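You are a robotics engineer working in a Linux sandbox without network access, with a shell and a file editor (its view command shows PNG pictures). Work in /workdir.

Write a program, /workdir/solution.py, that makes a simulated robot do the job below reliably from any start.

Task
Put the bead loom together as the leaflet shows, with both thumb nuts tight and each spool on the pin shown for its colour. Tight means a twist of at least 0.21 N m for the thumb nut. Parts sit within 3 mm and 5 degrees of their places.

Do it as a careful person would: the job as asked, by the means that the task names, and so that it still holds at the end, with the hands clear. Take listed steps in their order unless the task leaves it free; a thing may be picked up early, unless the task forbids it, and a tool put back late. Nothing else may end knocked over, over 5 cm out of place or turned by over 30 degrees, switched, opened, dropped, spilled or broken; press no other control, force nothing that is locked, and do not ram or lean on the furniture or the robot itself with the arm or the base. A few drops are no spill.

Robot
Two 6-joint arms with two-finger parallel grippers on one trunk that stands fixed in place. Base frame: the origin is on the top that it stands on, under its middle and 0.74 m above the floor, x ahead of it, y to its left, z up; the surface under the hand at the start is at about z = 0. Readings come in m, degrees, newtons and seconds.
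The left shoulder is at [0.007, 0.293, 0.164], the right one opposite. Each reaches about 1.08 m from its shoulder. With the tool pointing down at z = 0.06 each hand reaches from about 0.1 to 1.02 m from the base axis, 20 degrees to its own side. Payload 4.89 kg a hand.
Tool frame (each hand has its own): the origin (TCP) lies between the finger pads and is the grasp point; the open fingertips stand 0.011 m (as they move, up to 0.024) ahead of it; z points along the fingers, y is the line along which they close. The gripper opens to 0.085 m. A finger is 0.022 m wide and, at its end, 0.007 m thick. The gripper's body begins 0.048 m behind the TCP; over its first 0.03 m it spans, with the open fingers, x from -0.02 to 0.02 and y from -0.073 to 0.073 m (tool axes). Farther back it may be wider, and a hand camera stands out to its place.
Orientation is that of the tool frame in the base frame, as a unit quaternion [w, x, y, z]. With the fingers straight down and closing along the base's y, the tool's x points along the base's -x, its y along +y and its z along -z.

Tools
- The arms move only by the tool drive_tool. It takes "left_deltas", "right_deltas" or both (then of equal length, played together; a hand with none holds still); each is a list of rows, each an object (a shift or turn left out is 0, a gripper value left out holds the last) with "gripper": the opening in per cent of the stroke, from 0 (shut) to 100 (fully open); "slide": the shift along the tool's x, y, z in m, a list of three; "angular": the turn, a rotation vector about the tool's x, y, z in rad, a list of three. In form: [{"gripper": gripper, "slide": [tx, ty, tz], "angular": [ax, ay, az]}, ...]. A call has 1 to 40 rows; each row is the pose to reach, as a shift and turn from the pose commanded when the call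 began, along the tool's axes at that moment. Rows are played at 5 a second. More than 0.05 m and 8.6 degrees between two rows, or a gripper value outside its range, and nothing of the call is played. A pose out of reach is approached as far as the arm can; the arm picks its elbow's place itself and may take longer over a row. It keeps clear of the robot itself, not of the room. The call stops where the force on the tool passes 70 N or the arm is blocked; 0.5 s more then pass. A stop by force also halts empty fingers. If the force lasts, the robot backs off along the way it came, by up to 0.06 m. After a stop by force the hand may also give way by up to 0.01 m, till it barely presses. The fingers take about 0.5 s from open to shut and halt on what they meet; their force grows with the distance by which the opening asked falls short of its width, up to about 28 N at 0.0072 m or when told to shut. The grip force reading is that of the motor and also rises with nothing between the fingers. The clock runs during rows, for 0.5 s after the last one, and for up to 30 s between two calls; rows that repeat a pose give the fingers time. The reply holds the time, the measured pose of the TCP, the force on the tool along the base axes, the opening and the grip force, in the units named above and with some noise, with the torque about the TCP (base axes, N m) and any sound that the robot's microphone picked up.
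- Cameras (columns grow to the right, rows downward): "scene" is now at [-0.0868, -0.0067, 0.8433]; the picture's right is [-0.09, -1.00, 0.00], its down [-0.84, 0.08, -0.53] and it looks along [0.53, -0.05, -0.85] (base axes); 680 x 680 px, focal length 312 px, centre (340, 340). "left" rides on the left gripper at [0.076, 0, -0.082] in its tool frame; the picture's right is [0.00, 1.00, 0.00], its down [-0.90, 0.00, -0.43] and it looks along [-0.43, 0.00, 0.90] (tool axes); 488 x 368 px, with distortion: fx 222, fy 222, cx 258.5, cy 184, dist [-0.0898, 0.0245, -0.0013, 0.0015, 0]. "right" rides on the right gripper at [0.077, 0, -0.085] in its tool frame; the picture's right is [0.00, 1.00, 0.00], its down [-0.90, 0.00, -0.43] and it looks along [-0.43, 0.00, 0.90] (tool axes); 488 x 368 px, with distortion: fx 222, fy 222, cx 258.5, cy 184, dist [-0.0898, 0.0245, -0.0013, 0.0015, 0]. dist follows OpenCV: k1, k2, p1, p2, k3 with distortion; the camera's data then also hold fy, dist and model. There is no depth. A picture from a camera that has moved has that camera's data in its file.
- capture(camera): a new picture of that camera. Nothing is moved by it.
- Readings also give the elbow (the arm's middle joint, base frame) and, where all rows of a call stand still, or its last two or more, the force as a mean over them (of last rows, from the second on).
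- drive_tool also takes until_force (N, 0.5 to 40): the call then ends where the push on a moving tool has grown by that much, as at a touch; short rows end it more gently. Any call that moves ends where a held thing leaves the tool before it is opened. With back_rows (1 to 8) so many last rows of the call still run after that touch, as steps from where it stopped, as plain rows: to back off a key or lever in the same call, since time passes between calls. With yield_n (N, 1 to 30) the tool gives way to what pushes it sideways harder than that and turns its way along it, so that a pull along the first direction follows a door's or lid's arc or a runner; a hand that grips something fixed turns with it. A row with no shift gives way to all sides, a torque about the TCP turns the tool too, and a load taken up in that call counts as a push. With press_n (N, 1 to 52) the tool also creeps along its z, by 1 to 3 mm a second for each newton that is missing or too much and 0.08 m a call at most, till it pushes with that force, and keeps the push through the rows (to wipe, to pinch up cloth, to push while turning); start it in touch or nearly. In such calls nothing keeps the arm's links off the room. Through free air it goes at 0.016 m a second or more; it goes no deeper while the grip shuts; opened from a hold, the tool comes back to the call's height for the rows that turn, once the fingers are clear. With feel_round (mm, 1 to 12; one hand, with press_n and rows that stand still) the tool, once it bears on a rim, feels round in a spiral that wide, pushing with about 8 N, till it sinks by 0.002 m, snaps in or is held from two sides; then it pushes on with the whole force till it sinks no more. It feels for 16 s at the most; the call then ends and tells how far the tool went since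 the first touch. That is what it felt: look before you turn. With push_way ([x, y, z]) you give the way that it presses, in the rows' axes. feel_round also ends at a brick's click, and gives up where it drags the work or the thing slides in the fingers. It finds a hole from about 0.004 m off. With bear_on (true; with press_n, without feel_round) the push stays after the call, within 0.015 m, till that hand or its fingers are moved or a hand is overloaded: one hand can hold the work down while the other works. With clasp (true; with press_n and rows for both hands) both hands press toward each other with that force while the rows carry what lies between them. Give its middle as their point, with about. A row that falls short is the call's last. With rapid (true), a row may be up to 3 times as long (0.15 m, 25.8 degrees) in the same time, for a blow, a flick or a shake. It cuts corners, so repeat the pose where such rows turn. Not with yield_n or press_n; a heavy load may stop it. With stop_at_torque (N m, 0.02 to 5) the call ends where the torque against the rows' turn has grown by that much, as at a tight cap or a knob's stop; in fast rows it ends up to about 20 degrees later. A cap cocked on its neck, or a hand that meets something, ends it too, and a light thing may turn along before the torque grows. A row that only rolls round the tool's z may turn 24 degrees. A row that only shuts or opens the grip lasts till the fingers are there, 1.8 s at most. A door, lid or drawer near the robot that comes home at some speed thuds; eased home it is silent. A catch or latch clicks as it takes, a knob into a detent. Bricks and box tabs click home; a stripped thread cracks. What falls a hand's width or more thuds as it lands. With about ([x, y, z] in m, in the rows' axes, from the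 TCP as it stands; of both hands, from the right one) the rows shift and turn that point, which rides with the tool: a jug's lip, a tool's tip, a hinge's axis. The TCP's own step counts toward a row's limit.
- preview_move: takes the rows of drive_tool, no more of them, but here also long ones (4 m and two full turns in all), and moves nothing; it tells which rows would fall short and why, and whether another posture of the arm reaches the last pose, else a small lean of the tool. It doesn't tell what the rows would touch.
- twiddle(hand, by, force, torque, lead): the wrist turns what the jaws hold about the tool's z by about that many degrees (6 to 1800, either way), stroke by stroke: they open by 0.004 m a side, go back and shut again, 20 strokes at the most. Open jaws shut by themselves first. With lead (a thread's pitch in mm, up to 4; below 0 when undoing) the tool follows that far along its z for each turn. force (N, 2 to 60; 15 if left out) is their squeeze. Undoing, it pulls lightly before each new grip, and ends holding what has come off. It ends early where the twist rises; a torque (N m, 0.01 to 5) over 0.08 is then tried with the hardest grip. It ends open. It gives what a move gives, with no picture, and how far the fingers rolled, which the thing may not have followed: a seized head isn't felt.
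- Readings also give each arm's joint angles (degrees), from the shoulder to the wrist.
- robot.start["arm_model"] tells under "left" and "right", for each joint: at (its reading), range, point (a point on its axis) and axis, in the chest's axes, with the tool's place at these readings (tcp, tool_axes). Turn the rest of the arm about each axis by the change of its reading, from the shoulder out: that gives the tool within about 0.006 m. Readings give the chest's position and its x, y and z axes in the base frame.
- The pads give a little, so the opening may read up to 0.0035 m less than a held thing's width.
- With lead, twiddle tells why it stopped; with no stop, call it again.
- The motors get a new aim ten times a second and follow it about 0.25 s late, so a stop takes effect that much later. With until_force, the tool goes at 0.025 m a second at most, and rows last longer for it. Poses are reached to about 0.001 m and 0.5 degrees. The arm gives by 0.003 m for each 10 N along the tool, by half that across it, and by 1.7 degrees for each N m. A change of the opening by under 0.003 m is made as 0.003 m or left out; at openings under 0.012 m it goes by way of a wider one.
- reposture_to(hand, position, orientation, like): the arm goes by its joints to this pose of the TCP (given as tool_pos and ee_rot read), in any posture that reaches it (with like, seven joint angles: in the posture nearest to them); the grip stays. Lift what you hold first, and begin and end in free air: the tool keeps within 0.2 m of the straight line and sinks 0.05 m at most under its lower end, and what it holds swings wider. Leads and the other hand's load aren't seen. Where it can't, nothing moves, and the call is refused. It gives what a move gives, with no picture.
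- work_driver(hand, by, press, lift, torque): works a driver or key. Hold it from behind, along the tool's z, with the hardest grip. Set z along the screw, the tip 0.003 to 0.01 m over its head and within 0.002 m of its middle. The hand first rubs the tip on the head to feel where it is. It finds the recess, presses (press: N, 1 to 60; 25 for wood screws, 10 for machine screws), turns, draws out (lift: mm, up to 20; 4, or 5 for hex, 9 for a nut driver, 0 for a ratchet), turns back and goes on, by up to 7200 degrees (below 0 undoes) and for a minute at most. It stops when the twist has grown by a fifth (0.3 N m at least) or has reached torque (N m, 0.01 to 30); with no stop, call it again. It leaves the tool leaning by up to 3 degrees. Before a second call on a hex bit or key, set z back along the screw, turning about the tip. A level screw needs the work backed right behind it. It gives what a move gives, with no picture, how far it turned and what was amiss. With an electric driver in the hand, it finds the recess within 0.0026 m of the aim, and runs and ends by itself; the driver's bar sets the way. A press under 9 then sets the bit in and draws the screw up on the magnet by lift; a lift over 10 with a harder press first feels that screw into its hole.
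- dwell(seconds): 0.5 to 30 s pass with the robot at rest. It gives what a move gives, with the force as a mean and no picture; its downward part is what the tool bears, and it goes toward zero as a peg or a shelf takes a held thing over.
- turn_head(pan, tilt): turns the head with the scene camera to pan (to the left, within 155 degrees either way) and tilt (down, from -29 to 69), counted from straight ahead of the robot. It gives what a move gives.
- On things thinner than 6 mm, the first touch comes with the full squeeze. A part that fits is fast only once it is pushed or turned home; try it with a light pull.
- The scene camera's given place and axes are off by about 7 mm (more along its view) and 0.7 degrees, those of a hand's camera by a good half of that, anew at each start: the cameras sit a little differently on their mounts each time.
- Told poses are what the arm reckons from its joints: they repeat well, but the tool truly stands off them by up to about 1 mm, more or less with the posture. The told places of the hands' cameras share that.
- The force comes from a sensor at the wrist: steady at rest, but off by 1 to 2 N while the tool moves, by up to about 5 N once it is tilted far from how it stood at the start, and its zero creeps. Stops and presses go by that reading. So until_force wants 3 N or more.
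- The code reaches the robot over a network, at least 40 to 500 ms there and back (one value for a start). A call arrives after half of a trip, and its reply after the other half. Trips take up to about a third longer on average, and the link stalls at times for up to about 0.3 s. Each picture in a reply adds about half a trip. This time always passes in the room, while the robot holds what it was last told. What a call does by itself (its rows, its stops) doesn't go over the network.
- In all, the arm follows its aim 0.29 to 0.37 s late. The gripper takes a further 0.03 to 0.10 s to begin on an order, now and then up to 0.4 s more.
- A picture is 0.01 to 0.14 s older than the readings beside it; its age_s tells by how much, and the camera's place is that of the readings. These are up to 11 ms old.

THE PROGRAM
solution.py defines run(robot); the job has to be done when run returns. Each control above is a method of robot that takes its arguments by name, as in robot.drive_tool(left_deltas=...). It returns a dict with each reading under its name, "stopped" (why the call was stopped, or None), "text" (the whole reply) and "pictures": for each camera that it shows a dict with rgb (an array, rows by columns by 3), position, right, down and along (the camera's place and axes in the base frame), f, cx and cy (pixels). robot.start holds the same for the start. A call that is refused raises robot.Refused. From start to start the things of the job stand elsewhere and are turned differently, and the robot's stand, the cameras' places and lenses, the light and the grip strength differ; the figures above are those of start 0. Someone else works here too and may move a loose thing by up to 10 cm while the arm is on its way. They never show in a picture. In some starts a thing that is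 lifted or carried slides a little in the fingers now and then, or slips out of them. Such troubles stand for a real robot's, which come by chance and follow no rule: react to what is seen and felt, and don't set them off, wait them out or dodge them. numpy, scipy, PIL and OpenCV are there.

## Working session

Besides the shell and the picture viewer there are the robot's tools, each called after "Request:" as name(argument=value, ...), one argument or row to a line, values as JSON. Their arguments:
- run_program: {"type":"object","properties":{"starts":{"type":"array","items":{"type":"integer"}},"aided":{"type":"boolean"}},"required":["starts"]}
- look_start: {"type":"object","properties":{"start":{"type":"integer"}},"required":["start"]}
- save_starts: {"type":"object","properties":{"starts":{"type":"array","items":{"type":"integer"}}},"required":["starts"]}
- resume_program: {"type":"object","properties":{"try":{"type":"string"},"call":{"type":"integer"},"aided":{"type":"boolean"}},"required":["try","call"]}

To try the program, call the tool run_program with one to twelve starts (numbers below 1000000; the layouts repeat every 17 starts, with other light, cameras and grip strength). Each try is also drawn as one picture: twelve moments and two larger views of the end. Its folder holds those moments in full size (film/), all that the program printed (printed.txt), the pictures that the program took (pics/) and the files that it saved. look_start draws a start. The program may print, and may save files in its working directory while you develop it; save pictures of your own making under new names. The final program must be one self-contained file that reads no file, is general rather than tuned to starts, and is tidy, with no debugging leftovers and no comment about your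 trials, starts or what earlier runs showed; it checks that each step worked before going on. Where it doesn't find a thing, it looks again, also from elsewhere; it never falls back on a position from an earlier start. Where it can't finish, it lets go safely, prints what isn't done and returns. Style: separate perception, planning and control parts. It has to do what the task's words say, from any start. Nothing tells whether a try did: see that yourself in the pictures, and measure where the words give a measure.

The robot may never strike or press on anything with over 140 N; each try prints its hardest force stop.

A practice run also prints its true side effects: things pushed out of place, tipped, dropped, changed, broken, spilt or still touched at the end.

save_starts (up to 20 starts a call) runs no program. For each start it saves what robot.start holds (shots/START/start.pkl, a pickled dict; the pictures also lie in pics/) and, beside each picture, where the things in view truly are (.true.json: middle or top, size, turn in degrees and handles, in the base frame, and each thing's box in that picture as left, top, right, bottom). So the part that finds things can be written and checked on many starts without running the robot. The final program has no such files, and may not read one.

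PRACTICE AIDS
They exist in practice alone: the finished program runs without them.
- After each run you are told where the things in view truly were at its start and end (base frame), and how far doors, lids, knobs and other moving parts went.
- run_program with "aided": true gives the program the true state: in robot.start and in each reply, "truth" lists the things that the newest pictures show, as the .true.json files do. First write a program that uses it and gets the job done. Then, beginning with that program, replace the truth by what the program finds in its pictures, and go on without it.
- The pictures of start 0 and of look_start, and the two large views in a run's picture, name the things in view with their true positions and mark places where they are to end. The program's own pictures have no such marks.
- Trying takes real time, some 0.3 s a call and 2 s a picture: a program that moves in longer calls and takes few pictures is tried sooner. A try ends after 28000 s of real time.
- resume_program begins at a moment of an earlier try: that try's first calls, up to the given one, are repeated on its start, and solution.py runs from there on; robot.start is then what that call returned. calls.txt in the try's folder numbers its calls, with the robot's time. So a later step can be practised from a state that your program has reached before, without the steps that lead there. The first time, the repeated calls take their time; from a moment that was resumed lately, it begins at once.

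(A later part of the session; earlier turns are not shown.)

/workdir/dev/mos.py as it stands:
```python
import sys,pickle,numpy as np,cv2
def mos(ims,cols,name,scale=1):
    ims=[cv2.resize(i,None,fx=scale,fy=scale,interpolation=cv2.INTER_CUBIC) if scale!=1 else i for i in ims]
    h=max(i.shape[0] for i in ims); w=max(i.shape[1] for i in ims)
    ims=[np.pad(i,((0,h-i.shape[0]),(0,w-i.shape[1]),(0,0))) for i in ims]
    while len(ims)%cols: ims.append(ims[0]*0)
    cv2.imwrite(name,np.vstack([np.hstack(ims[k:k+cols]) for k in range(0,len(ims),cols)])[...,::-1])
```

```bash
cd /workdir; cat src/g_job.py; cat dev/trace.py
```

```text
# ======================================================================================================
# Control: looking, taking, setting down and screwing
# ======================================================================================================

# Where an arm looks at first: the target, counted outward on its own side, the distance and the hand's yaw.
STATIONS = (((0.28, 0.05), 0.35, 0), ((0.29, 0.33), 0.30, 75), ((0.31, 0.31), 0.26, 10), ((0.26, 0.10), 0.30, -85),
            ((0.26, 0.31), 0.29, -145))
UNSEEN = [Body("leaflet", shift(0.36, y, 0)) for y in (-0.1, 0.1)] + [
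    Body("clutter", np.eye(4), Shape(50).box((0, 600), (-600, 600), (0, 80), "table"))]
PROBES = [(0.0, 0.0)] * 2 + [(radius * np.cos(angle), radius * np.sin(angle)) for radius in (0.8 * MM, 1.6 * MM)
                             for angle in np.radians((90, 270, 0, 180, 45, 225, 135, 315))]
ATTEMPTS = 22
NUT_HEIGHT, NUT_SEATED, TIGHT_TORQUE = 0.016, (BED_TOP + PLATE_TOP) * MM, 0.33


class Worker:
    """The two arms at work in the scene, one at a time while the other is parked."""

    def __init__(self, robot):
        self.link = Link(robot)
        self.arms = [Arm(self.link, side) for side in SIDES]
        self.scene, self.shunned = None, []

    def other(self, arm):
        return self.arms[arm is self.arms[0]]

    def nearest_arms(self, place):
        return sorted(self.arms, key=lambda arm: -arm.outward * place[1])

    def space(self, arm, parked=True):
        other = self.other(arm)
        pose = other.park if parked else other.pose
        things, low, high = UNSEEN, (-0.15, -0.58, -1), (0.56, 0.58, 0.66)
        if self.scene:
            things, (left, right) = self.scene.visible + self.scene.rails, (board.pose[1, 3] for board in self.scene.boards)
            low, high = (-0.15, min(right - 0.3, -0.58), -1), (0.58, max(left + 0.28, 0.58), 0.66)
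        return Space(arm.chain, things + [hand_at(pose, STROKE)], other.chain.links(pose) or [], np.array([low, high]))

    def travel(self, arm, goal, opening=None, beyond=()):
        """Brings the hand to the goal, provided that the robot can get there and on through the poses beyond."""
        other = self.other(arm)
        if goal is not arm.park and mismatch(other.pose, other.park) > 0.01:
            self.travel(other, other.park)
        space = self.space(arm, parked=False)
        legs = space.route(arm.aim, goal, max(arm.opening, opening or 0), arm.load)
        if legs is None or not arm.reaches([*legs[0], *legs[1], *legs[2], *beyond]):
            raise Mishap(f"the {arm.side} arm finds no way")
        arm.follow(legs, opening)

    def look(self, arm):
        return arm.look([a.shoulder for a in self.arms] + [self.other(arm).hand])

    def look_from(self, arm, poses):
        views = []
        for pose in poses:
            with contextlib.suppress(Mishap):
                self.travel(arm, pose, STROKE)
                views.append(self.look(arm))
        return views

    def survey(self, sidestep=0.0):
        """Pictures of the leaflet and of the whole work area."""
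        views = []
        for arm in self.arms:
            poses = [looking_at(np.array([x + sidestep / 2, (y + sidestep) * arm.outward, 0]), span, yaw * arm.outward, -8)
                     for (x, y), span, yaw in STATIONS]
            if arm.side == "left":
                poses.insert(0, looking_at(np.array([0.5, sidestep, 0.08]), 0.33, 0, 20))
            views += self.look_from(arm, poses)
        return views

    def look_round(self, arm, place):
        """Pictures of a place from three sides."""
        target, space = np.array([place[0], place[1], 0.02]), self.space(arm)
        poses = [pose for pose in (space.viewpoint(target, 0.26, yaw) for yaw in (-110, 0, 110)) if pose is not None]
        spins_wanted = [arm.chain.posture(pose)[5] for pose in poses]
        order = np.argsort(spins_wanted)
        return self.look_from(arm, [poses[i] for i in (order if arm.chain.posture(arm.aim)[5] < 0 else order[::-1])])

    def take(self, arm, part, transfer):
        """Goes to a part, makes sure of its place, grips and lifts it."""
        grasp, hold = transfer.grasp, transfer.take
        part.pose = hold.body.pose
        self.shunned.append(hold.tool)
        self.travel(arm, withdrawn(hold.tool, STANDOFF), hold.opening, beyond=[hold.tool, raised(hold.tool, LIFT)])
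        share, count = settle(part, [self.look(arm)], self.scene.visible, reaches=(10, 6, 3, 1.5))
        if share < 0.45 or count < 30:
            part.pose = hold.body.pose
            raise Mishap(f"the {part.kind} is not where it was", part.middle)
        hold = self.space(arm).without(part).hold(part, grasp, LIFT)
        if hold is None:
            raise Mishap(f"there is no room to grip the {part.kind} that way")
        arm.slide(arm.allowing_for_sag(withdrawn(hold.tool, STANDOFF - 0.008)), hold.opening)
        if arm.feel_to(hold.tool, 5, 4 * MM) > 3 * MM:
            arm.slide(withdrawn(hold.tool, STANDOFF))
            raise Mishap(f"the fingers met something on the way to the {part.kind}", part.middle)
        arm.grip(0)
        self.scene.parts.remove(part)
        in_hand = inverse(nudged(grasp.tool, difference(hold.tool, arm.pose) * (1, 0, 1, 0, 1, 0)))
        arm.load, arm.grip_width = part.moved(in_hand), grasp.width
        if not arm.holding:
            self.let_go(arm, hold.opening)
            raise Mishap(f"the grip missed the {part.kind}", part.middle)
        arm.slide(raised(arm.aim, LIFT), step=0.01)
        self.shunned.pop()

    def let_go(self, arm, opening):
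        """Opens the fingers and draws them back; the part is taken to stay where it is."""
        part, arm.load = arm.held, None
        self.scene.parts.append(part)
        arm.grip(opening)
        arm.slide(withdrawn(arm.aim, STANDOFF), step=0.015)
        return part

    def sight(self, arm, host=None):
        """Finds, in one picture, how the part lies in the fingers and where the thing is that it goes onto."""
        view, held = self.look(arm), arm.held
        if not arm.holding:
            raise Mishap(f"the {held.kind} slipped out", held.middle)
        if host:
            share, count = support(fit([view], [loosened(host, spread((2, 2, 0.6), (0.15, 0.15, 1)))], self.scene.visible + [held]))
            if share < 0.4 and count > 60:
                raise Mishap(f"the {host.kind} is not where it was", host.middle)
        if not locate_held(held, view, arm.pose, self.scene.visible):
            raise Mishap(f"the {held.kind} lies oddly in the fingers", held.middle)
        arm.load.pose = inverse(arm.pose) @ held.pose

    def put(self, arm, hold, depth, host=None):
        """Sets the load down as planned, feeling for its way in over the last depth, and lets go."""
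        place = (inverse(host.pose) if host else np.eye(4)) @ hold.body.pose

        def goal():
            return (host.pose if host else np.eye(4)) @ place @ inverse(arm.load.pose)

        self.travel(arm, raised(goal(), depth + HOVER))
        self.sight(arm, host)
        for number, probe in enumerate(PROBES):
            if self.space(arm).room(hand_at(goal(), arm.opening), TIGHT) <= 0:
                raise Mishap(f"the {arm.load.kind} has slid too far in the fingers")
            arm.home_in(raised(goal(), depth + 0.003))
            if number % 6 < 2:
                self.sight(arm, host)
            aside = shift(*(host.pose if host else np.eye(4))[:3, :2] @ probe)
            arm.home_in(aside @ raised(goal(), depth + 0.002))
            arm.feel_to(aside @ raised(goal(), -0.002), 4, 1.2 * MM)
            if not arm.holding:
                raise Mishap(f"the {arm.load.kind} slipped out", arm.held.middle)
            if arm.pose[2, 3] - goal()[2, 3] < (0.002 if host else 0.01):
                return self.let_go(arm, hold.opening)
            arm.slide(raised(arm.aim, goal()[2, 3] + depth + 0.004 - arm.pose[2, 3]), step=0.005)
        raise Mishap(f"the {arm.load.kind} does not go in", host and host.middle)

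    def lay_aside(self, arm):
        """Sets the load down on the bare table."""
        held, space = arm.held, self.space(arm)
        grasp = Grasp(inverse(arm.load.pose), arm.grip_width, 0)
        for pose in stopovers(held, self.scene.visible):
            hold = space.best_hold(held.moved(pose), grasp, HOVER, 25)
            if hold:
                return self.put(arm, hold, 0.0)
        raise Mishap(f"there is no place to lay the {held.kind} down")

    def spin_down(self, arm, nut):
        """Runs a nut down its stud with the shut fingertips on its top, a whole turn of the wrist at a time."""
        space, height = self.space(arm).without(nut), nut.pose[2, 3]
        above = np.r_[nut.pose[:2, 3], NUT_HEIGHT + tip_reach(0)]
        swing = arm.chain.posture(hand_pose(above))[0]
        sweep = [hand_pose(above, swing + spin) for spin in np.linspace(165, -165, 16)]
        free = [space.room(hand, TIGHT) >= TIGHT and space.elbow_room(hand.pose, [hand], SELF_GAP) >= SELF_GAP
                for hand in (hand_at(raised(pose, NUT_SEATED), 0) for pose in sweep)]
        runs = [[pose for pose, _ in run] for ok, run in itertools.groupby(zip(sweep, free), lambda entry: entry[1]) if ok]
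        sweep = max(runs, key=len, default=[])
        if len(sweep) < 4:
            return
        self.travel(arm, raised(sweep[0], height + 0.06), 0)
        arm.slide(raised(sweep[0], height + 0.004))
        heights = []
        for _ in range(150 // len(sweep)):
            arm.feel_to(raised(sweep[0], height - 0.003), 3, 1.0 * MM)
            level = arm.aim[2, 3] - above[2]
            arm.play([raised(pose, level) for pose in sweep[:1] + sweep], press_n=5)
            height = arm.pose[2, 3] - above[2]
            heights.append(height)
            arm.slide(raised(sweep[-1], height + 0.003))
            if len(heights) > 1 and heights[-2] - height < 0.02 * MM * len(sweep):
                break
            arm.move([raised(pose, height + 0.003) for pose in sweep[::-1]])
        nut.pose[2, 3] = height
        arm.slide(raised(arm.aim, 0.06))

    def tighten(self, arm, nut):
        """Turns a nut in short strokes, with the fingers in line with the bed, till it stands the torque twice running."""
        point = np.r_[nut.pose[:2, 3], nut.pose[2, 3] + 0.006 + tip_reach(0.028)]
        middle = min((hand_pose(point, heading(self.scene.bed.pose[:3, 1]) + half) for half in (0, 180)),
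                     key=lambda pose: abs(arm.chain.posture(pose)[5]))
        self.travel(arm, withdrawn(middle, 0.06), 0.036)
        arm.home_in(withdrawn(middle, 0.012))
        if arm.feel_to(middle, 5, 3 * MM) > 3 * MM:
            arm.slide(withdrawn(middle, 0.06))
            raise Mishap("the fingers met something on the way to a nut", nut.middle)
        stops = 0
        for _ in range(90):
            arm.slide(raised(middle, nut.pose[2, 3] + 0.006 + tip_reach(0.028) - point[2]) @ turn(Z, -16))
            arm.grip(0)
            if abs(arm.opening - 0.0276) > 0.003:
                break
            stopped = arm.play([arm.aim @ turn(Z, max(angle, 0)) for angle in range(-4, 33)], press_n=12, stop_at_torque=TIGHT_TORQUE)
            arm.grip(0.036)
            stops = stops + 1 if stopped and "torque" in stopped else 0
            if stops == 2:
                break
            nut.pose[2, 3] = max(NUT_SEATED, nut.pose[2, 3] - 0.08 * MM)
        arm.slide(middle)
        arm.slide(withdrawn(middle, 0.06))
        if stops < 2:
            raise Mishap("a nut does not come tight", nut.middle)
        nut.pose[2, 3] = NUT_SEATED


# ======================================================================================================
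# The job
# ======================================================================================================

class Seat:
    """The place of one part on the part in another seat, and the depth by which it goes in, all given in millimetres."""

    def __init__(self, name, kind, host=None, place=(0, 0, 0), yaw=0, depth=0):
        self.name, self.kind, self.host, self.depth = name, kind, host, depth * MM
        self.place, self.part, self.done = flat_pose(*np.multiply(place, MM), yaw), None, False

    @property
    def pose(self):
        return self.host.part.pose @ self.place

    def holds(self, part):
        gap, angle = misfit(part, raised(self.pose, min(part.pose[2, 3] - self.pose[2, 3], 0) * (self.kind == "nut")))
        return gap < 0.003 and angle < 5


def leaflet_steps(bed, spool_order):
    """The seats, grouped by the leaflet's steps."""
    base = Seat("bed", "bed")
    base.part = bed
    ends = ((-1, "left"), (1, "right"))
    frames = [Seat(f"{name} end frame", "frame", base, (end * FRAME_X, 0, BED_TOP), 90 - 90 * end, STUD_TOP - BED_TOP)
              for end, name in ends]
    nuts = [Seat(f"{name} thumb nut", "nut", base, (end * STUD_X, 0, STUD_TOP - 3), depth=3) for end, name in ends]
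    rollers = [Seat(f"{name} roller", "roller", frame, (ROLLER_SLOT_X, 0, ROLLER_SLOT_FLOOR + 4), depth=CHEEK_TOP - ROLLER_SLOT_FLOOR)
               for frame, (_, name) in zip(frames, ends)]
    combs = [Seat(f"{name} comb", "comb", frame, (COMB_SLOT_X, 0, COMB_SLOT_FLOOR), depth=CHEEK_TOP - COMB_SLOT_FLOOR)
             for frame, (_, name) in zip(frames, ends)]
    spools = [Seat(f"{colour} spool", colour, base, (end * PIN_X, PIN_Y, BED_TOP + 18), depth=PIN_TOP - BED_TOP)
              for colour, (end, _) in zip(spool_order, ends)]
    return [frames, nuts, rollers, combs, spools, [Seat("bead dish", "dish", base, (0, RING_Y, BED_TOP), depth=RING_TOP - BED_TOP)]]


class Job(Worker):
    """Works through the leaflet's steps, and looks afresh after whatever goes wrong."""

    def __init__(self, robot):
        super().__init__(robot)
        self.steps, self.active = [], self.arms[1]

    @property
    def seats(self):
        return [seat for step in self.steps for seat in step]

    def loose_parts(self, kind):
        return [part for part in self.scene.parts if part.kind == kind and all(seat.part is not part for seat in self.seats)]

    def get_bearings(self):
        for arm in self.arms:
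            x, _, z = arm.aim[:3, 3]
            arm.slide(shift(min(0.39 - x, 0), 0, max(0.29 - z, 0)) @ arm.aim, STROKE, 0.045)
        views = []
        for sidestep in (0.0, 0.04, -0.04):
            views += self.survey(sidestep)
            scene = Scene(views, [arm.mount for arm in self.arms])
            if scene.sure and scene.spool_order:
                scene.search(views)
                scene.note_rails()
                self.scene, self.steps = scene, leaflet_steps(scene.bed, scene.spool_order)
                return
        raise Mishap("the bed or the leaflet cannot be made out")

    def revise(self, views):
        """Brings the scene and the seats up to date."""
        self.scene.revise(views, [seat.part for seat in self.seats])
        for seat in self.seats:
            if seat.part and not (seat.host.part and seat.part in self.scene.parts and seat.holds(seat.part)):
                seat.part, seat.done = None, False
            if seat.part is None and seat.host.part:
                seat.part = next((part for part in self.loose_parts(seat.kind) if seat.holds(part)), None)

    def part_for(self, seat):
        """Of two loose parts of a kind, the one on the seat's side."""
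        for sidestep in (0.0, 0.05, -0.05):
            if not self.loose_parts(seat.kind):
                self.revise(self.survey(sidestep))
        if not self.loose_parts(seat.kind):
            raise Mishap(f"no part for the {seat.name} is to be seen")
        side = np.sign(seat.pose[1, 3] - self.scene.bed.pose[1, 3])
        return max(self.loose_parts(seat.kind), key=lambda part: side * part.middle[1])

    def fetch(self, seat):
        """Brings a part into its seat; or, where no grasp suits both places, to a place from which one will."""
        part = self.part_for(seat)
        goals = itertools.chain([(seat.pose, seat.depth, seat.host.part)],
                                ((pose, 0.0, None) for pose in stopovers(part, self.scene.visible)))
        for (pose, depth, host), arm in ((goal, arm) for goal in goals for arm in self.nearest_arms(part.middle)):
            transfer = plan_transfer(self.space(arm), part, pose, depth + HOVER, self.shunned)
            if transfer:
                self.active = arm
                self.take(arm, part, transfer)
                part = self.put(arm, transfer.put, depth, host)
                share, _ = settle(part, [self.look(arm)], self.scene.visible, reaches=(5, 3, 2, 1.5))
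                if share < 0.4 or (host and not seat.holds(part)):
                    raise Mishap(f"the {part.kind} did not stay as it was set down", part.middle)
                seat.part = part if host else None
                return
        raise Mishap(f"the {part.kind} cannot be gripped where it lies", part.middle)

    def fill(self, seat):
        if seat.part is None:
            self.fetch(seat)
        if seat.part and seat.kind == "nut":
            seat.part.pose[:2, 3] = seat.pose[:2, 3]
            self.spin_down(self.active, seat.part)
            self.tighten(self.active, seat.part)
        seat.done = seat.part is not None

    def empty_hand(self, arm):
        """Gets rid of the load after a mishap: on the table if it is still held."""
        for _ in range(2):
            if arm.holding:
                with contextlib.suppress(Mishap):
                    self.lay_aside(arm)
        if arm.holding:
            arm.feel_to(raised(arm.pose, -arm.held.bottom - 0.005), 4, 3 * MM)
            self.let_go(arm, arm.opening + 0.01)
        arm.load = None

    def recover(self, mishap):
        with contextlib.suppress(Mishap):
            self.empty_hand(self.active)
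        if mishap.place is not None:
            self.revise(self.look_round(self.active, mishap.place))

    def inspect(self):
        self.revise(self.look_round(self.active, self.scene.bed.middle))

    def assemble(self):
        inspected = False
        for _ in range(ATTEMPTS):
            open_seats = next(filter(None, ([seat for seat in step if not seat.done] for step in self.steps)), None)
            try:
                if open_seats:
                    inspected = False
                    self.fill(max(open_seats, key=lambda seat: self.active.outward * self.first_place(seat)[1]))
                elif inspected:
                    return
                else:
                    self.inspect()
                    inspected = True
            except Mishap as mishap:
                self.recover(mishap)

    def first_place(self, seat):
        """Where the work on a seat begins."""
        parts = self.loose_parts(seat.kind)
        return parts[0].middle if len(parts) == 1 and seat.kind in ("red", "blue") else seat.pose[:3, 3]

    def stand_clear(self):
        for arm in self.arms:
            with contextlib.suppress(Mishap):
                self.empty_hand(arm)
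                if mismatch(arm.pose, arm.park) > 0.01:
                    self.travel(arm, arm.park, STROKE)


def run(robot):
    job = Job(robot)
    try:
        job.get_bearings()
        job.assemble()
    except Mishap as mishap:
        print(f"Giving up: {mishap}")
    job.stand_clear()
    undone = [seat.name for seat in job.seats if not seat.done] if job.steps else ["the whole loom"]
    print("Not done: " + ", ".join(undone) if undone else "The loom is put together.")


# ---------------------------------------------------------------- dev trace (never in the final file)
import pickle, time, traceback
np.set_printoptions(precision=2, suppress=True, linewidth=250)
_LOG = open('trace.txt', 'w'); _S = dict(job=None, n=0, looks=[], truth=None, depth=0)
def _p(*a):
    j = _S['job']
    print('%3d %5.0f' % (_S['n'], j.link.readings['clock'] if j else 0), *a, file=_LOG, flush=True)
def _show(T): return "(%.1f,%.1f,%.1f y%.1f t%.1f)" % (*(T[:3, 3] * 1000), heading(T[:3, 0]), min(angle_between(T[:3, 2], Z), angle_between(T[:3, 2], -Z)))
def _d(a, b):
    d = difference(a, b); return '[%.2f %.2f %.2f|%.1f %.1f %.1f]' % (*(d[:3] * 1000), *np.degrees(d[3:]))
_call = Link.call
def _c(self, name, **k):
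    _S['n'] += 1
    r = _call(self, name, **k)
    if name == 'capture': _S['truth'] = r.get('truth'); _S['pic'] = r['pictures'][k['camera']]
    if name == 'preview_move' and any('fall short' in x for x in r): _p('   PREVIEW', r['text'][:300].replace('\n', ' '))
    if name == 'drive_tool':
        snd = [l for l in r['text'].split('\n') if 'sound' in l or 'heard' in l]
        if snd: _p('   SOUND', snd)
    return r
Link.call = _c
_play = Arm.play
def _pl(self, poses, opening=None, **o):
    r = _play(self, poses, opening, **o); e = (self.pose[:3, 3] - self.aim[:3, 3]) * 1000
    _p('      play', self.side[0], len(poses), {k: v for k, v in o.items() if v}, _show(self.pose), 'e', e, 'F', np.array(self.reading('contact_force')), 'Tz %.2f' % self.reading('torque')[2], 'op %.1f' % (self.opening * 1000), r[:110] if r else '')
    return r
Arm.play = _pl
_grip = Arm.grip
def _g(self, op):
    _grip(self, op); _p('      grip %.0f -> %.1f' % (op * 1000, self.opening * 1000), 'F', np.array(self.reading('contact_force')), self.reading('grasp_force'))
Arm.grip = _g
_look = Worker.look
def _l(self, arm):
    v = _look(self, arm); v.n = _S['n']
    _S['looks'].append(dict(n=v.n, side=arm.side, pic={k: x for k, x in _S['pic'].items() if k != 'rgb'}, tool=arm.pose, opening=arm.opening, mount=arm.mount.correction.copy(),
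        blockers=[(b.kind, b.pose.copy()) for b in v.blockers[1:]], scene=[(b.kind, b.pose.copy()) for b in self.scene.visible] if self.scene else None,
        load=arm.load and (arm.load.kind, arm.load.pose.copy()), truth=_S['truth'], caller=traceback.extract_stack()[-2].name))
    pickle.dump(_S['looks'], open('looks.pkl', 'wb'))
    return v
Worker.look = _l
_NAMES = dict(frame='end frame', nut='thumb nut', roller='warp roller', comb='spring comb', red='thread spool', blue='thread spool', dish='bead dish', bed='loom bed')
def _tr(b):
    ts = [t for t in _S['truth'] or [] if t['name'] == _NAMES.get(b.kind)]
    if not ts: return ''
    t = min(ts, key=lambda t: np.linalg.norm(t['centre'] - b.middle)); return 'TRUE-est %s yaw %s tilt %s' % (np.round((t['centre'] - b.middle) * 1000, 1), t['yaw'], t['tilt'])
_settle = settle
def settle(body, views, known, **k):
    b = body.pose.copy(); r = _settle(body, views, known, **k)
    if len(views) == 1: _p('   settle', body.kind, '%.2f %d' % r, _d(b, body.pose), _show(body.pose), _tr(body))
    return r
_glance = glance
def glance(body, views, known, **k):
    r = _glance(body, views, known, **k)
    if r[0] < .6 and r[1] > 30: _p('   glance', body.kind, '%.2f %d' % r, _show(body.pose))
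    return r
_find = find_part
def find_part(kind, surveys, known):
    b = _find(kind, surveys, known); _p('   find', kind, b and _show(b.pose), b and support([(o.search(2), o)[1] for o in (Outline(s.view, b, known) for s in surveys)])); return b
_sight = Worker.sight
def _s(self, arm, host=None):
    h, l = host and host.pose.copy(), arm.load.pose.copy()
    try: _sight(self, arm, host)
    finally:
        v = View(_S['pic'], arm.mount, [arm.hand]); held = arm.held; K = self.scene.visible + [held]; out = []
        for b in [held] + ([host] if host else []):
            o = Outline(v, b, K); o.search(1.5); out.append('%.2f/%d' % support([o]))
        _p('   sight', held.kind, out, 'load', _d(l, arm.load.pose), 'host', host and _d(h, host.pose), _tr(held))
Worker.sight = _s
_plan = plan_transfer
def plan_transfer(space, part, pose, rise, shunned):
    t = time.time(); r = _plan(space, part, pose, rise, shunned)
    _p('  plan', part.kind, _show(part.pose), '->', _show(pose), r and 'cost %.1f g%.1f take %s put %s op %.0f/%.0f' % (r.cost, r.grasp.cost, _show(r.take.tool), _show(r.put.tool), r.take.opening * 1000, r.put.opening * 1000), '%.1fs' % (time.time() - t)); return r
_mi = Mishap.__init__
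def _m(self, what, place=None): _mi(self, what, place); _p('MISHAP', what[:200])
Mishap.__init__ = _m
def _wrap(cls, name):
    f = getattr(cls, name)
    def g(self, *a, **k):
        _p('##', name, *[x.name for x in a if isinstance(x, Seat)]); return f(self, *a, **k)
    setattr(cls, name, g)
for _n in ('fill', 'recover', 'inspect', 'spin_down', 'tighten', 'lay_aside', 'survey', 'stand_clear'): _wrap(Job, _n)
_ji = Job.__init__
def _j(self, robot): _ji(self, robot); _S['job'] = self
Job.__init__ = _j
_run = run
def run(robot):
    try: _run(robot)
    except Exception as e: _p('CRASH', traceback.format_exc()); print('CRASH', repr(e)[:100])
    finally: _p('END')
```

```bash
cd /workdir; cat dev/looks.py dev/see.py dev/lib.py; ls runs | tail -20
```

```text
# usage: exec; L=load_looks(run); v,K,held=look_scene(L,n)
exec(open('/workdir/dev/lib.py').read())
def load_looks(run):
    d=glob.glob(f'/workdir/runs/{run}*')[0] if '_' in run else None
    L={l['n']:l for l in pickle.load(open(d+'/looks.pkl','rb'))}
    fs=sorted(f for f in glob.glob(d+'/pics/*.png') if not os.path.basename(f).startswith('000_'))
    fs=sorted(fs,key=lambda f:int(os.path.basename(f).split('_')[0]))
    for l,f in zip(L.values(),fs): l['file']=f
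    return L
def look_scene(L,n):
    l=L[n]; m=Mount(); m.correction=l['mount']; pic=dict(l['pic'],rgb=cv2.imread(l['file'])[...,::-1])
    v=View(pic,m,[hand_at(l['tool'],l['opening'])]+[hand_at(T,.085) if k=='hand' else Body(k,T) for k,T in l['blockers']])
    K=[Body(k,T.copy()) for k,T in l['scene'] or []]
    held=l['load'] and Body(l['load'][0],l['tool']@l['load'][1])
    return v,K,held
def draw(v,bodies,K,S=2,crop=None,gain=1.0):
    os_=[Outline(v,b,K) for b in bodies]
    for o in os_: o.search(1.5)
    return overlay(v,os_,S=S,crop=crop,gain=gain)
def save(ims,cols=2,name='/tmp/a.png'):
    while len(ims)%cols: ims.append(0*ims[0])
    cv2.imwrite(name,np.vstack([np.hstack(ims[i:i+cols]) for i in range(0,len(ims),cols)])[...,::-1])
exec(open('/workdir/dev/looks.py').read())
# see.py run:n ...   draws believed scene before the fit
ims=[]; S=float(os.environ.get('S',1.5))
for a in sys.argv[1:]:
    run,n=a.split(':'); L=load_looks(run); v,K,held=look_scene(L,int(n)); K+= [held] if held else []
    im=draw(v,[b for b in K if b.kind not in('leaflet',)],K,S=S); cv2.putText(im,a,(5,15),0,.5,(255,255,0)); ims.append(im)
save(ims,int(os.environ.get('C',2)))
import sys,glob,pickle,json,time,os
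sys.path.insert(0,'/workdir/dev')
from mos import mos
for f in sorted(glob.glob('/workdir/src/*.py')): exec(compile(open(f).read(),f,'exec'))
np.set_printoptions(precision=4,suppress=True,linewidth=200)
def qpose(p,q):
    T=shift(*p); T[:3,:3]=Rotation.from_quat([q[1],q[2],q[3],q[0]]).as_matrix(); return T
def overlay(view,outlines,S=3,crop=None,flip=True,gain=1.0):
    im=cv2.resize(np.clip(view.image*gain,0,255).astype(np.uint8),None,fx=S,fy=S,interpolation=cv2.INTER_CUBIC)
    allp=[]
    for o in outlines:
        if o.view is not view or not len(o.points): continue
        px=view.project(carry(o.body.pose,o.points)); allp.append(px); m=o.misses()
        for p,q,e in zip(px,o.quality,m):
            cv2.circle(im,tuple(np.round(((p+.5)*S-.5)*8).astype(int)),8,(0,255,0) if q>.4 and abs(e)<1.3 else (255,0,255),-1,cv2.LINE_AA,3)
    if crop and allp:
        a=np.concatenate(allp); c=(a.max(0)+a.min(0))/2*S
        x0=int(np.clip(c[0]-crop[0]/2,0,im.shape[1]-crop[0])); y0=int(np.clip(c[1]-crop[1]/2,0,im.shape[0]-crop[1]))
        im=im[y0:y0+crop[1],x0:x0+crop[0]]
    elif crop: im=im[:crop[1],:crop[0]]
    return np.ascontiguousarray(im[::-1,::-1]) if flip else im
def ortho(view,T,us,vs,S=8,gain=1.3,grid=10):
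    """image of plane z=0 of T; us, vs ranges in mm"""
    u=np.arange(us[0],us[1],1/S); v=np.arange(vs[1],vs[0],-1/S)
    U,V=np.meshgrid(u,v); P=carry(T,np.stack([U,V,0*U],-1)*MM)
    px=view.project(P).astype(np.float32)
    im=np.clip(255*(np.clip(cv2.remap(view.image,px[...,0],px[...,1],cv2.INTER_CUBIC),0,255)/255)**(1/gain),0,255).astype(np.uint8)
    ov=im.copy()
    for a in range(int(np.ceil(us[0]/grid))*grid,int(us[1])+1,grid):
        x=int(round((a-us[0])*S)); cv2.line(ov,(x,0),(x,im.shape[0]),(0,255,255),1); cv2.putText(im,str(a),(x+2,12),0,.42,(0,0,255),1);cv2.putText(ov,str(a),(x+2,12),0,.42,(0,0,255),1)
    for a in range(int(np.ceil(vs[0]/grid))*grid,int(vs[1])+1,grid):
        y=int(round((vs[1]-a)*S)); cv2.line(ov,(0,y),(im.shape[1],y),(0,255,255),1); cv2.putText(im,str(a),(2,y-2),0,.42,(0,0,255),1);cv2.putText(ov,str(a),(2,y-2),0,.42,(0,0,255),1)
    return cv2.addWeighted(im,.6,ov,.4,0)
def show(T): return f"({T[0,3]*1000:.2f},{T[1,3]*1000:.2f},{T[2,3]*1000:.2f}) yaw {heading(T[:3,0]):.2f} tilt {angle_between(T[:3,2],Z):.2f}"
def showm(m):
    d=difference(np.eye(4),m.correction); return f"{d[:3]*1000} mm {np.degrees(d[3:])} deg"
008_start12
008_start15
008_start4
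008_start7
009_start0
009_start1
009_start10
009_start11
009_start14
009_start16
009_start2
009_start3
009_start5
009_start6
009_start8
009_start9
010_start0
010_start1
010_start5
010_start8
```

```bash
cd /workdir; grep -n "" runs/010_start5/trace.txt | cut -c1-210 | sed -n 28,100p
```

```text
28: 39    56 ## fill right end frame
29: 39    56   plan frame (435.4,-292.2,8.6 y-0.1 t0.0) -> (338.3,-159.4,17.8 y-85.7 t0.1) cost 0.2 g0.0 take (442.3,-330.2,76.1 y179.9 t0.0) put (301.1,-169.2,85.4 y94.3 t0.1) op 28/28 0.0s
30: 41    86       play r 17 {'rapid': True} (442.3,-330.9,120.8 y179.7 t0.1) e [ 0.06 -0.67 -0.27] F [ 0.1 -0.1  0.4] Tz 0.00 op 28.1 
31: 42    86    settle frame 0.63 382 [-0.30 0.97 0.08|0.0 -0.0 -0.1] (435.1,-291.2,8.6 y-0.2 t0.0) TRUE-est [-0.  -0.7 -0.2] yaw 0.0 tilt 0
32: 43    88       play r 2 {} (441.3,-328.5,113.3 y-179.8 t0.0) e [-0.53  0.14 -0.11] F [-0.1 -0.1  0.3] Tz 0.00 op 28.1 
33: 44    91       play r 10 {'until_force': 5} (442.3,-329.8,76.0 y179.7 t0.0) e [-0.13 -0.37 -0.24] F [0.2 0.2 0.1] Tz 0.00 op 28.1 
34: 45    93       grip 0 -> 12.1 F [0.  0.5 0.1] 33.8
35: 46    95       play r 4 {} (442.5,-329.5,101.5 y179.7 t0.1) e [ 0.07 -0.07  0.26] F [ 0.3 -0.3 -1.1] Tz -0.02 op 12.1 
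36: 48   100       play r 16 {} (301.0,-170.3,118.7 y94.5 t0.2) e [-0.12 -0.71  0.22] F [-0.2 -0.1 -0.6] Tz 0.00 op 11.6 
37: 49   100    sight frame ['0.76/288', '0.44/163'] load [0.42 -0.58 0.28|-0.2 0.5 0.3] host [-0.79 0.79 -0.26|-0.0 0.0 -0.2] TRUE-est [ 0.2  0.7 -0.9] yaw -85.0 tilt 1
38: 50   102       play r 3 {} (301.8,-166.8,106.6 y93.6 t0.7) e [ 0.04 -0.04  0.01] F [ 0.4  0.1 -0.9] Tz 0.01 op 11.6 
39: 51   104       play r 2 {} (301.3,-167.6,106.4 y93.6 t0.3) e [-0.29 -0.18 -0.4 ] F [ 0.4  0.  -0.8] Tz 0.02 op 11.6 
40: 52   106       play r 2 {} (302.7,-167.3,106.9 y94.1 t0.8) e [ 0.78 -0.02 -0.31] F [ 0.1 -0.4 -1.4] Tz 0.01 op 11.6 
41: 53   106    sight frame ['0.76/297', '0.43/157'] load [0.17 -0.12 -0.33|0.0 0.1 0.1] host [-0.04 0.25 -0.23|-0.0 0.0 -0.1] TRUE-est [-0.7  0.6 -0.9] yaw -86.0 tilt 1
42: 54   108       play r 2 {} (301.5,-167.4,106.3 y93.6 t0.7) e [ 0.4  -0.46  0.06] F [-0.1  0.  -1.2] Tz 0.01 op 11.6 
43: 55   110       play r 2 {} (301.9,-166.7,105.9 y93.6 t0.2) e [ 0.42 -0.19  0.03] F [ 0.2  0.4 -1.1] Tz 0.00 op 11.6 
44: 56   111       play r 2 {} (301.4,-167.4,105.7 y93.6 t0.6) e [-0.07 -0.62 -0.19] F [ 0.2  0.3 -0.5] Tz -0.02 op 11.6 
45: 57   116       play r 19 {'until_force': 4} (302.0,-167.2,86.4 y93.6 t0.6) e [ 0.13 -0.78 -0.11] F [ 0.8 -0.3 -0.7] Tz -0.02 op 11.6 stopped in row 18 (right hand): the force on the tool changed by as much 
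46: 58   118       grip 28 -> 28.1 F [ 0.  -0.3 -0.2] 0.0
47: 59   120       play r 4 {} (301.6,-166.3,131.4 y93.6 t0.6) e [-0.09 -0.48 -0.1 ] F [ 0.  -0.2 -0.4] Tz -0.02 op 28.1 
48: 60   120    settle frame 0.86 373 [-0.59 -0.06 -0.00|0.0 0.0 -0.3] (338.8,-158.2,18.7 y-86.3 t0.1) TRUE-est [ 0.1  0.2 -1.3] yaw -86.0 tilt 0
49: 60   120 ## fill left end frame
50: 60   120   plan frame (444.5,226.1,8.3 y56.1 t0.0) -> (322.6,70.9,17.3 y94.0 t0.1) cost 0.3 g0.0 take (479.9,210.7,75.8 y-123.9 t0.0) put (360.2,80.6,84.8 y-86.0 t0.1) op 28/28 0.0s
51: 62   124       play r 11 {'rapid': True} (359.4,-379.9,279.9 y179.9 t0.0) e [-0.6  0.1 -0.1] F [-0.4  0.2 -0.2] Tz -0.02 op 28.1 
52: 64   128       play l 8 {'rapid': True} (479.6,210.4,120.2 y-124.3 t0.2) e [-0.3  -0.36 -0.62] F [-0.3  0.3 -0.1] Tz 0.02 op 28.4 
53: 65   128    settle frame 0.72 293 [-0.30 0.88 0.05|0.0 -0.0 0.1] (443.6,226.3,8.3 y56.2 t0.0) TRUE-est [ 1.4 -0.3  0.1] yaw 56.0 tilt 0
54: 66   130       play l 2 {} (479.1,211.3,112.9 y-123.8 t0.3) e [-0.25 -0.11 -0.57] F [ 0.4 -0.1 -0.1] Tz 0.02 op 28.4 
55: 67   133       play l 10 {'until_force': 5} (479.0,210.7,75.7 y-123.8 t0.5) e [-0.29 -0.45 -0.73] F [-0.1  0.6  0. ] Tz 0.01 op 28.4 
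56: 68   135       grip 0 -> 12.1 F [0.3 0.4 0.2] 34.0
57: 69   137       play l 4 {} (478.5,210.9,100.9 y-123.8 t0.6) e [-0.79 -0.25 -0.53] F [ 0.2 -0.2 -1.4] Tz 0.00 op 12.1 
58: 71   141       play l 13 {} (359.4,80.2,116.2 y-86.2 t0.3) e [-0.79 -0.1  -1.5 ] F [ 0.1 -0.3 -1.5] Tz 0.00 op 11.6 
59: 72   141    sight frame ['0.59/240', '0.55/152'] load [0.11 0.84 0.40|0.0 0.1 0.3] host [2.59 -1.42 0.23|-0.0 -0.0 0.7] TRUE-est [ 2.  -0.4 -0.7] yaw 94.0 tilt 1
60: 73   144       play l 3 {} (357.7,77.9,106.8 y-85.7 t0.6) e [-1.53  0.12 -1.25] F [ 0.6  0.  -1.8] Tz 0.00 op 11.6 
61: 74   145       play l 2 {} (359.2,78.3,106.4 y-85.2 t0.3) e [-0.77  0.78 -1.39] F [ 0.1  0.3 -1.2] Tz 0.01 op 11.6 
62: 75   147       play l 2 {} (358.6,77.3,106.0 y-85.7 t0.2) e [-0.61  0.43 -1.94] F [ 0.3  0.5 -1.3] Tz 0.02 op 11.6 
63: 76   147    sight frame ['0.54/221', '0.54/153'] load [0.35 0.03 0.02|-0.1 0.1 0.2] host [-0.01 -0.09 0.11|-0.0 -0.0 -0.1] TRUE-est [ 1.9 -0.3  0.3] yaw 94.0 tilt 0
64: 77   149       play l 2 {} (358.6,77.3,106.0 y-85.7 t0.2) e [-0.78  0.64 -1.49] F [ 0.3  0.6 -1.3] Tz 0.01 op 11.6 
65: 78   151       play l 2 {} (358.6,77.3,106.0 y-85.7 t0.2) e [-0.95  0.85 -1.03] F [ 0.2  0.4 -1.4] Tz 0.01 op 11.6 
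66: 79   153       play l 2 {} (359.1,76.5,104.9 y-86.2 t0.2) e [-0.62  0.26 -1.67] F [ 0.2 -0.8 -1.2] Tz 0.01 op 11.6 
67: 80   155       play l 19 {'until_force': 4} (359.2,77.1,102.4 y-86.2 t0.6) e [-0.46  0.75 -0.05] F [0.3 0.2 0. ] Tz 0.01 op 11.6 stopped in row 6 (left hand): the force on the tool changed by as much as was
68: 81   157       play l 3 {} (358.3,76.1,107.7 y-86.2 t0.5) e [-1.36 -0.25  0.11] F [ 0.2 -0.2 -1.6] Tz -0.02 op 11.6 
69: 82   158       play l 2 {} (359.2,77.0,106.3 y-85.7 t0.5) e [-0.93 -0.35 -0.14] F [ 0.2  0.1 -1.2] Tz 0.00 op 11.6 
70: 83   160       play l 2 {} (359.2,77.0,106.4 y-85.7 t0.5) e [-0.5  -0.43 -0.28] F [ 0.3  0.1 -1.2] Tz -0.01 op 11.6 
71: 84   161       play l 2 {} (358.6,77.5,106.9 y-85.7 t0.5) e [-0.67 -0.02  0.07] F [ 0.2 -0.3 -1.1] Tz 0.00 op 11.6 
72: 85   161    sight frame ['0.57/239', '0.54/151'] load [0.31 -0.09 -0.32|-0.0 -0.2 0.0] host [0.04 0.09 -0.03|-0.0 -0.0 -0.0] TRUE-est [ 1.9 -0.7 -0.4] yaw 94.0 tilt 0
73: 86   164       play l 2 {} (359.1,77.3,106.0 y-86.1 t0.4) e [-0.42  0.35  0.3 ] F [ 0.   0.  -1.6] Tz 0.00 op 11.6 
74: 87   165       play l 2 {} (358.6,76.4,105.3 y-85.6 t0.4) e [-0.67 -0.19 -0.16] F [ 0.2  0.  -1.7] Tz 0.00 op 11.6 
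75: 88   167       play l 2 {} (359.2,77.1,106.1 y-85.6 t0.3) e [-0.32 -0.01  0.17] F [ 0.3 -0.3 -1.3] Tz 0.00 op 11.6 
76: 89   169       play l 20 {'until_force': 4} (359.4,77.4,102.6 y-85.7 t0.6) e [-0.07  0.31 -0.03] F [ 0.6  0.2 -0.1] Tz -0.02 op 11.6 stopped in row 6 (left hand): the force on the tool changed by as much as
77: 90   171       play l 3 {} (358.3,76.9,107.8 y-85.7 t0.5) e [-1.17 -0.19  0.01] F [ 0.6 -0.1 -1.5] Tz -0.01 op 11.6 
78: 91   172       play l 2 {} (359.7,76.9,106.2 y-86.2 t0.5) e [-0.32 -0.22 -0.56] F [-0.1 -0.3 -1.6] Tz -0.01 op 11.6 
79: 92   174       play l 2 {} (358.3,76.8,107.1 y-85.7 t0.5) e [-0.87 -0.35 -0.23] F [ 0.6 -0.6 -1.9] Tz -0.01 op 11.6 
80: 93   176       play l 2 {} (358.3,76.8,107.1 y-85.7 t0.5) e [-1.42 -0.48  0.1 ] F [ 0.6 -0.9 -1.8] Tz -0.02 op 11.6 
81: 94   177       play l 2 {} (360.2,77.4,106.5 y-86.2 t0.6) e [-0.86 -0.07  0.83] F [ 0.   0.  -0.9] Tz 0.00 op 11.6 
82: 95   179       play l 2 {} (359.8,77.1,105.1 y-85.7 t0.8) e [-0.7   0.02  0.17] F [ 0.1 -0.2 -1.5] Tz 0.01 op 11.6 
83: 96   180       play l 2 {} (359.9,76.9,105.4 y-85.7 t0.5) e [-0.45 -0.07 -0.19] F [ 0.2  0.4 -1.8] Tz 0.00 op 11.6 
84: 97   182       play l 19 {'until_force': 4} (359.7,76.9,102.6 y-85.9 t0.5) e [-0.62 -0.09 -0.02] F [0.  0.3 0.1] Tz -0.01 op 11.6 stopped in row 6 (left hand): the force on the tool changed by as much as wa
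85: 98   184       play l 3 {} (359.8,76.9,107.7 y-85.7 t0.5) e [-0.52 -0.09 -0.08] F [ 0.5 -0.3 -1.3] Tz -0.01 op 11.6 
86: 99   186       play l 2 {} (358.5,76.7,107.0 y-85.7 t0.5) e [-0.86 -0.32  0.15] F [ 0.2 -0.2 -1. ] Tz 0.01 op 11.6 
87:100   187       play l 2 {} (359.3,78.0,106.4 y-86.2 t0.5) e [-0.41  0.76 -0.22] F [ 0.4 -0.2 -1.1] Tz 0.00 op 11.6 
88:101   189       play l 2 {} (358.7,77.1,107.0 y-85.7 t0.8) e [-0.57  0.92  0.01] F [ 0.3 -0.2 -1.8] Tz 0.00 op 11.6 
89:102   190       play l 2 {} (358.1,76.0,105.7 y-85.7 t0.3) e [-0.52  0.06 -0.06] F [ 0.2  0.1 -1.6] Tz -0.02 op 11.6 
90:103   192       play l 2 {} (358.1,76.0,105.7 y-85.7 t0.3) e [-0.47 -0.81 -0.13] F [ 0.8 -0.3 -1.4] Tz -0.01 op 11.6 
91:104   194       play l 2 {} (357.9,77.8,106.4 y-86.2 t0.8) e [-0.62  0.12  0.5 ] F [ 0.3  0.  -1.6] Tz 0.00 op 11.6 
92:105   196       play l 20 {'until_force': 4} (358.2,77.7,102.3 y-86.3 t0.7) e [-0.35  0.16 -0.05] F [0.5 0.1 0.5] Tz 0.02 op 11.6 stopped in row 7 (left hand): the force on the tool changed by as much as was
93:106   198       play l 3 {} (358.0,77.8,107.7 y-86.2 t0.7) e [-0.55  0.26 -0.12] F [-0.1  0.  -1.6] Tz 0.00 op 11.6 
94:107   199       play l 2 {} (358.8,76.8,106.8 y-85.7 t0.3) e [-0.6   0.13 -0.09] F [ 0.6  0.1 -1.5] Tz -0.01 op 11.6 
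95:108   201       play l 2 {} (358.9,76.9,106.6 y-85.7 t0.7) e [-0.55  0.1  -0.26] F [ 0.2  0.1 -1. ] Tz 0.00 op 11.6 
96:109   202       play l 2 {} (358.9,76.9,106.6 y-85.7 t0.7) e [-0.5   0.07 -0.43] F [ 0.2  0.2 -0.9] Tz 0.01 op 11.6 
97:110   204       play l 2 {} (358.2,76.4,106.5 y-85.7 t0.2) e [-1.21  0.34  0.3 ] F [-0.1  0.1 -1.2] Tz 0.00 op 11.6 
98:111   206       play l 2 {} (358.9,75.6,105.6 y-86.1 t0.5) e [-1.22 -0.19  0.14] F [ 0.2  0.1 -1.1] Tz -0.01 op 11.6 
99:112   207       play l 2 {} (359.9,76.4,105.5 y-86.1 t0.5) e [-0.23  0.07 -0.13] F [ 0.1 -0.1 -1.1] Tz 0.01 op 11.6 
100:113   209       play l 19 {'until_force': 4} (359.9,76.6,102.6 y-86.1 t0.6) e [-0.1   0.3  -0.04] F [0.3 0.  0.1] Tz 0.01 op 11.6 stopped in row 6 (left hand): the force on the tool changed by as much as wa
```

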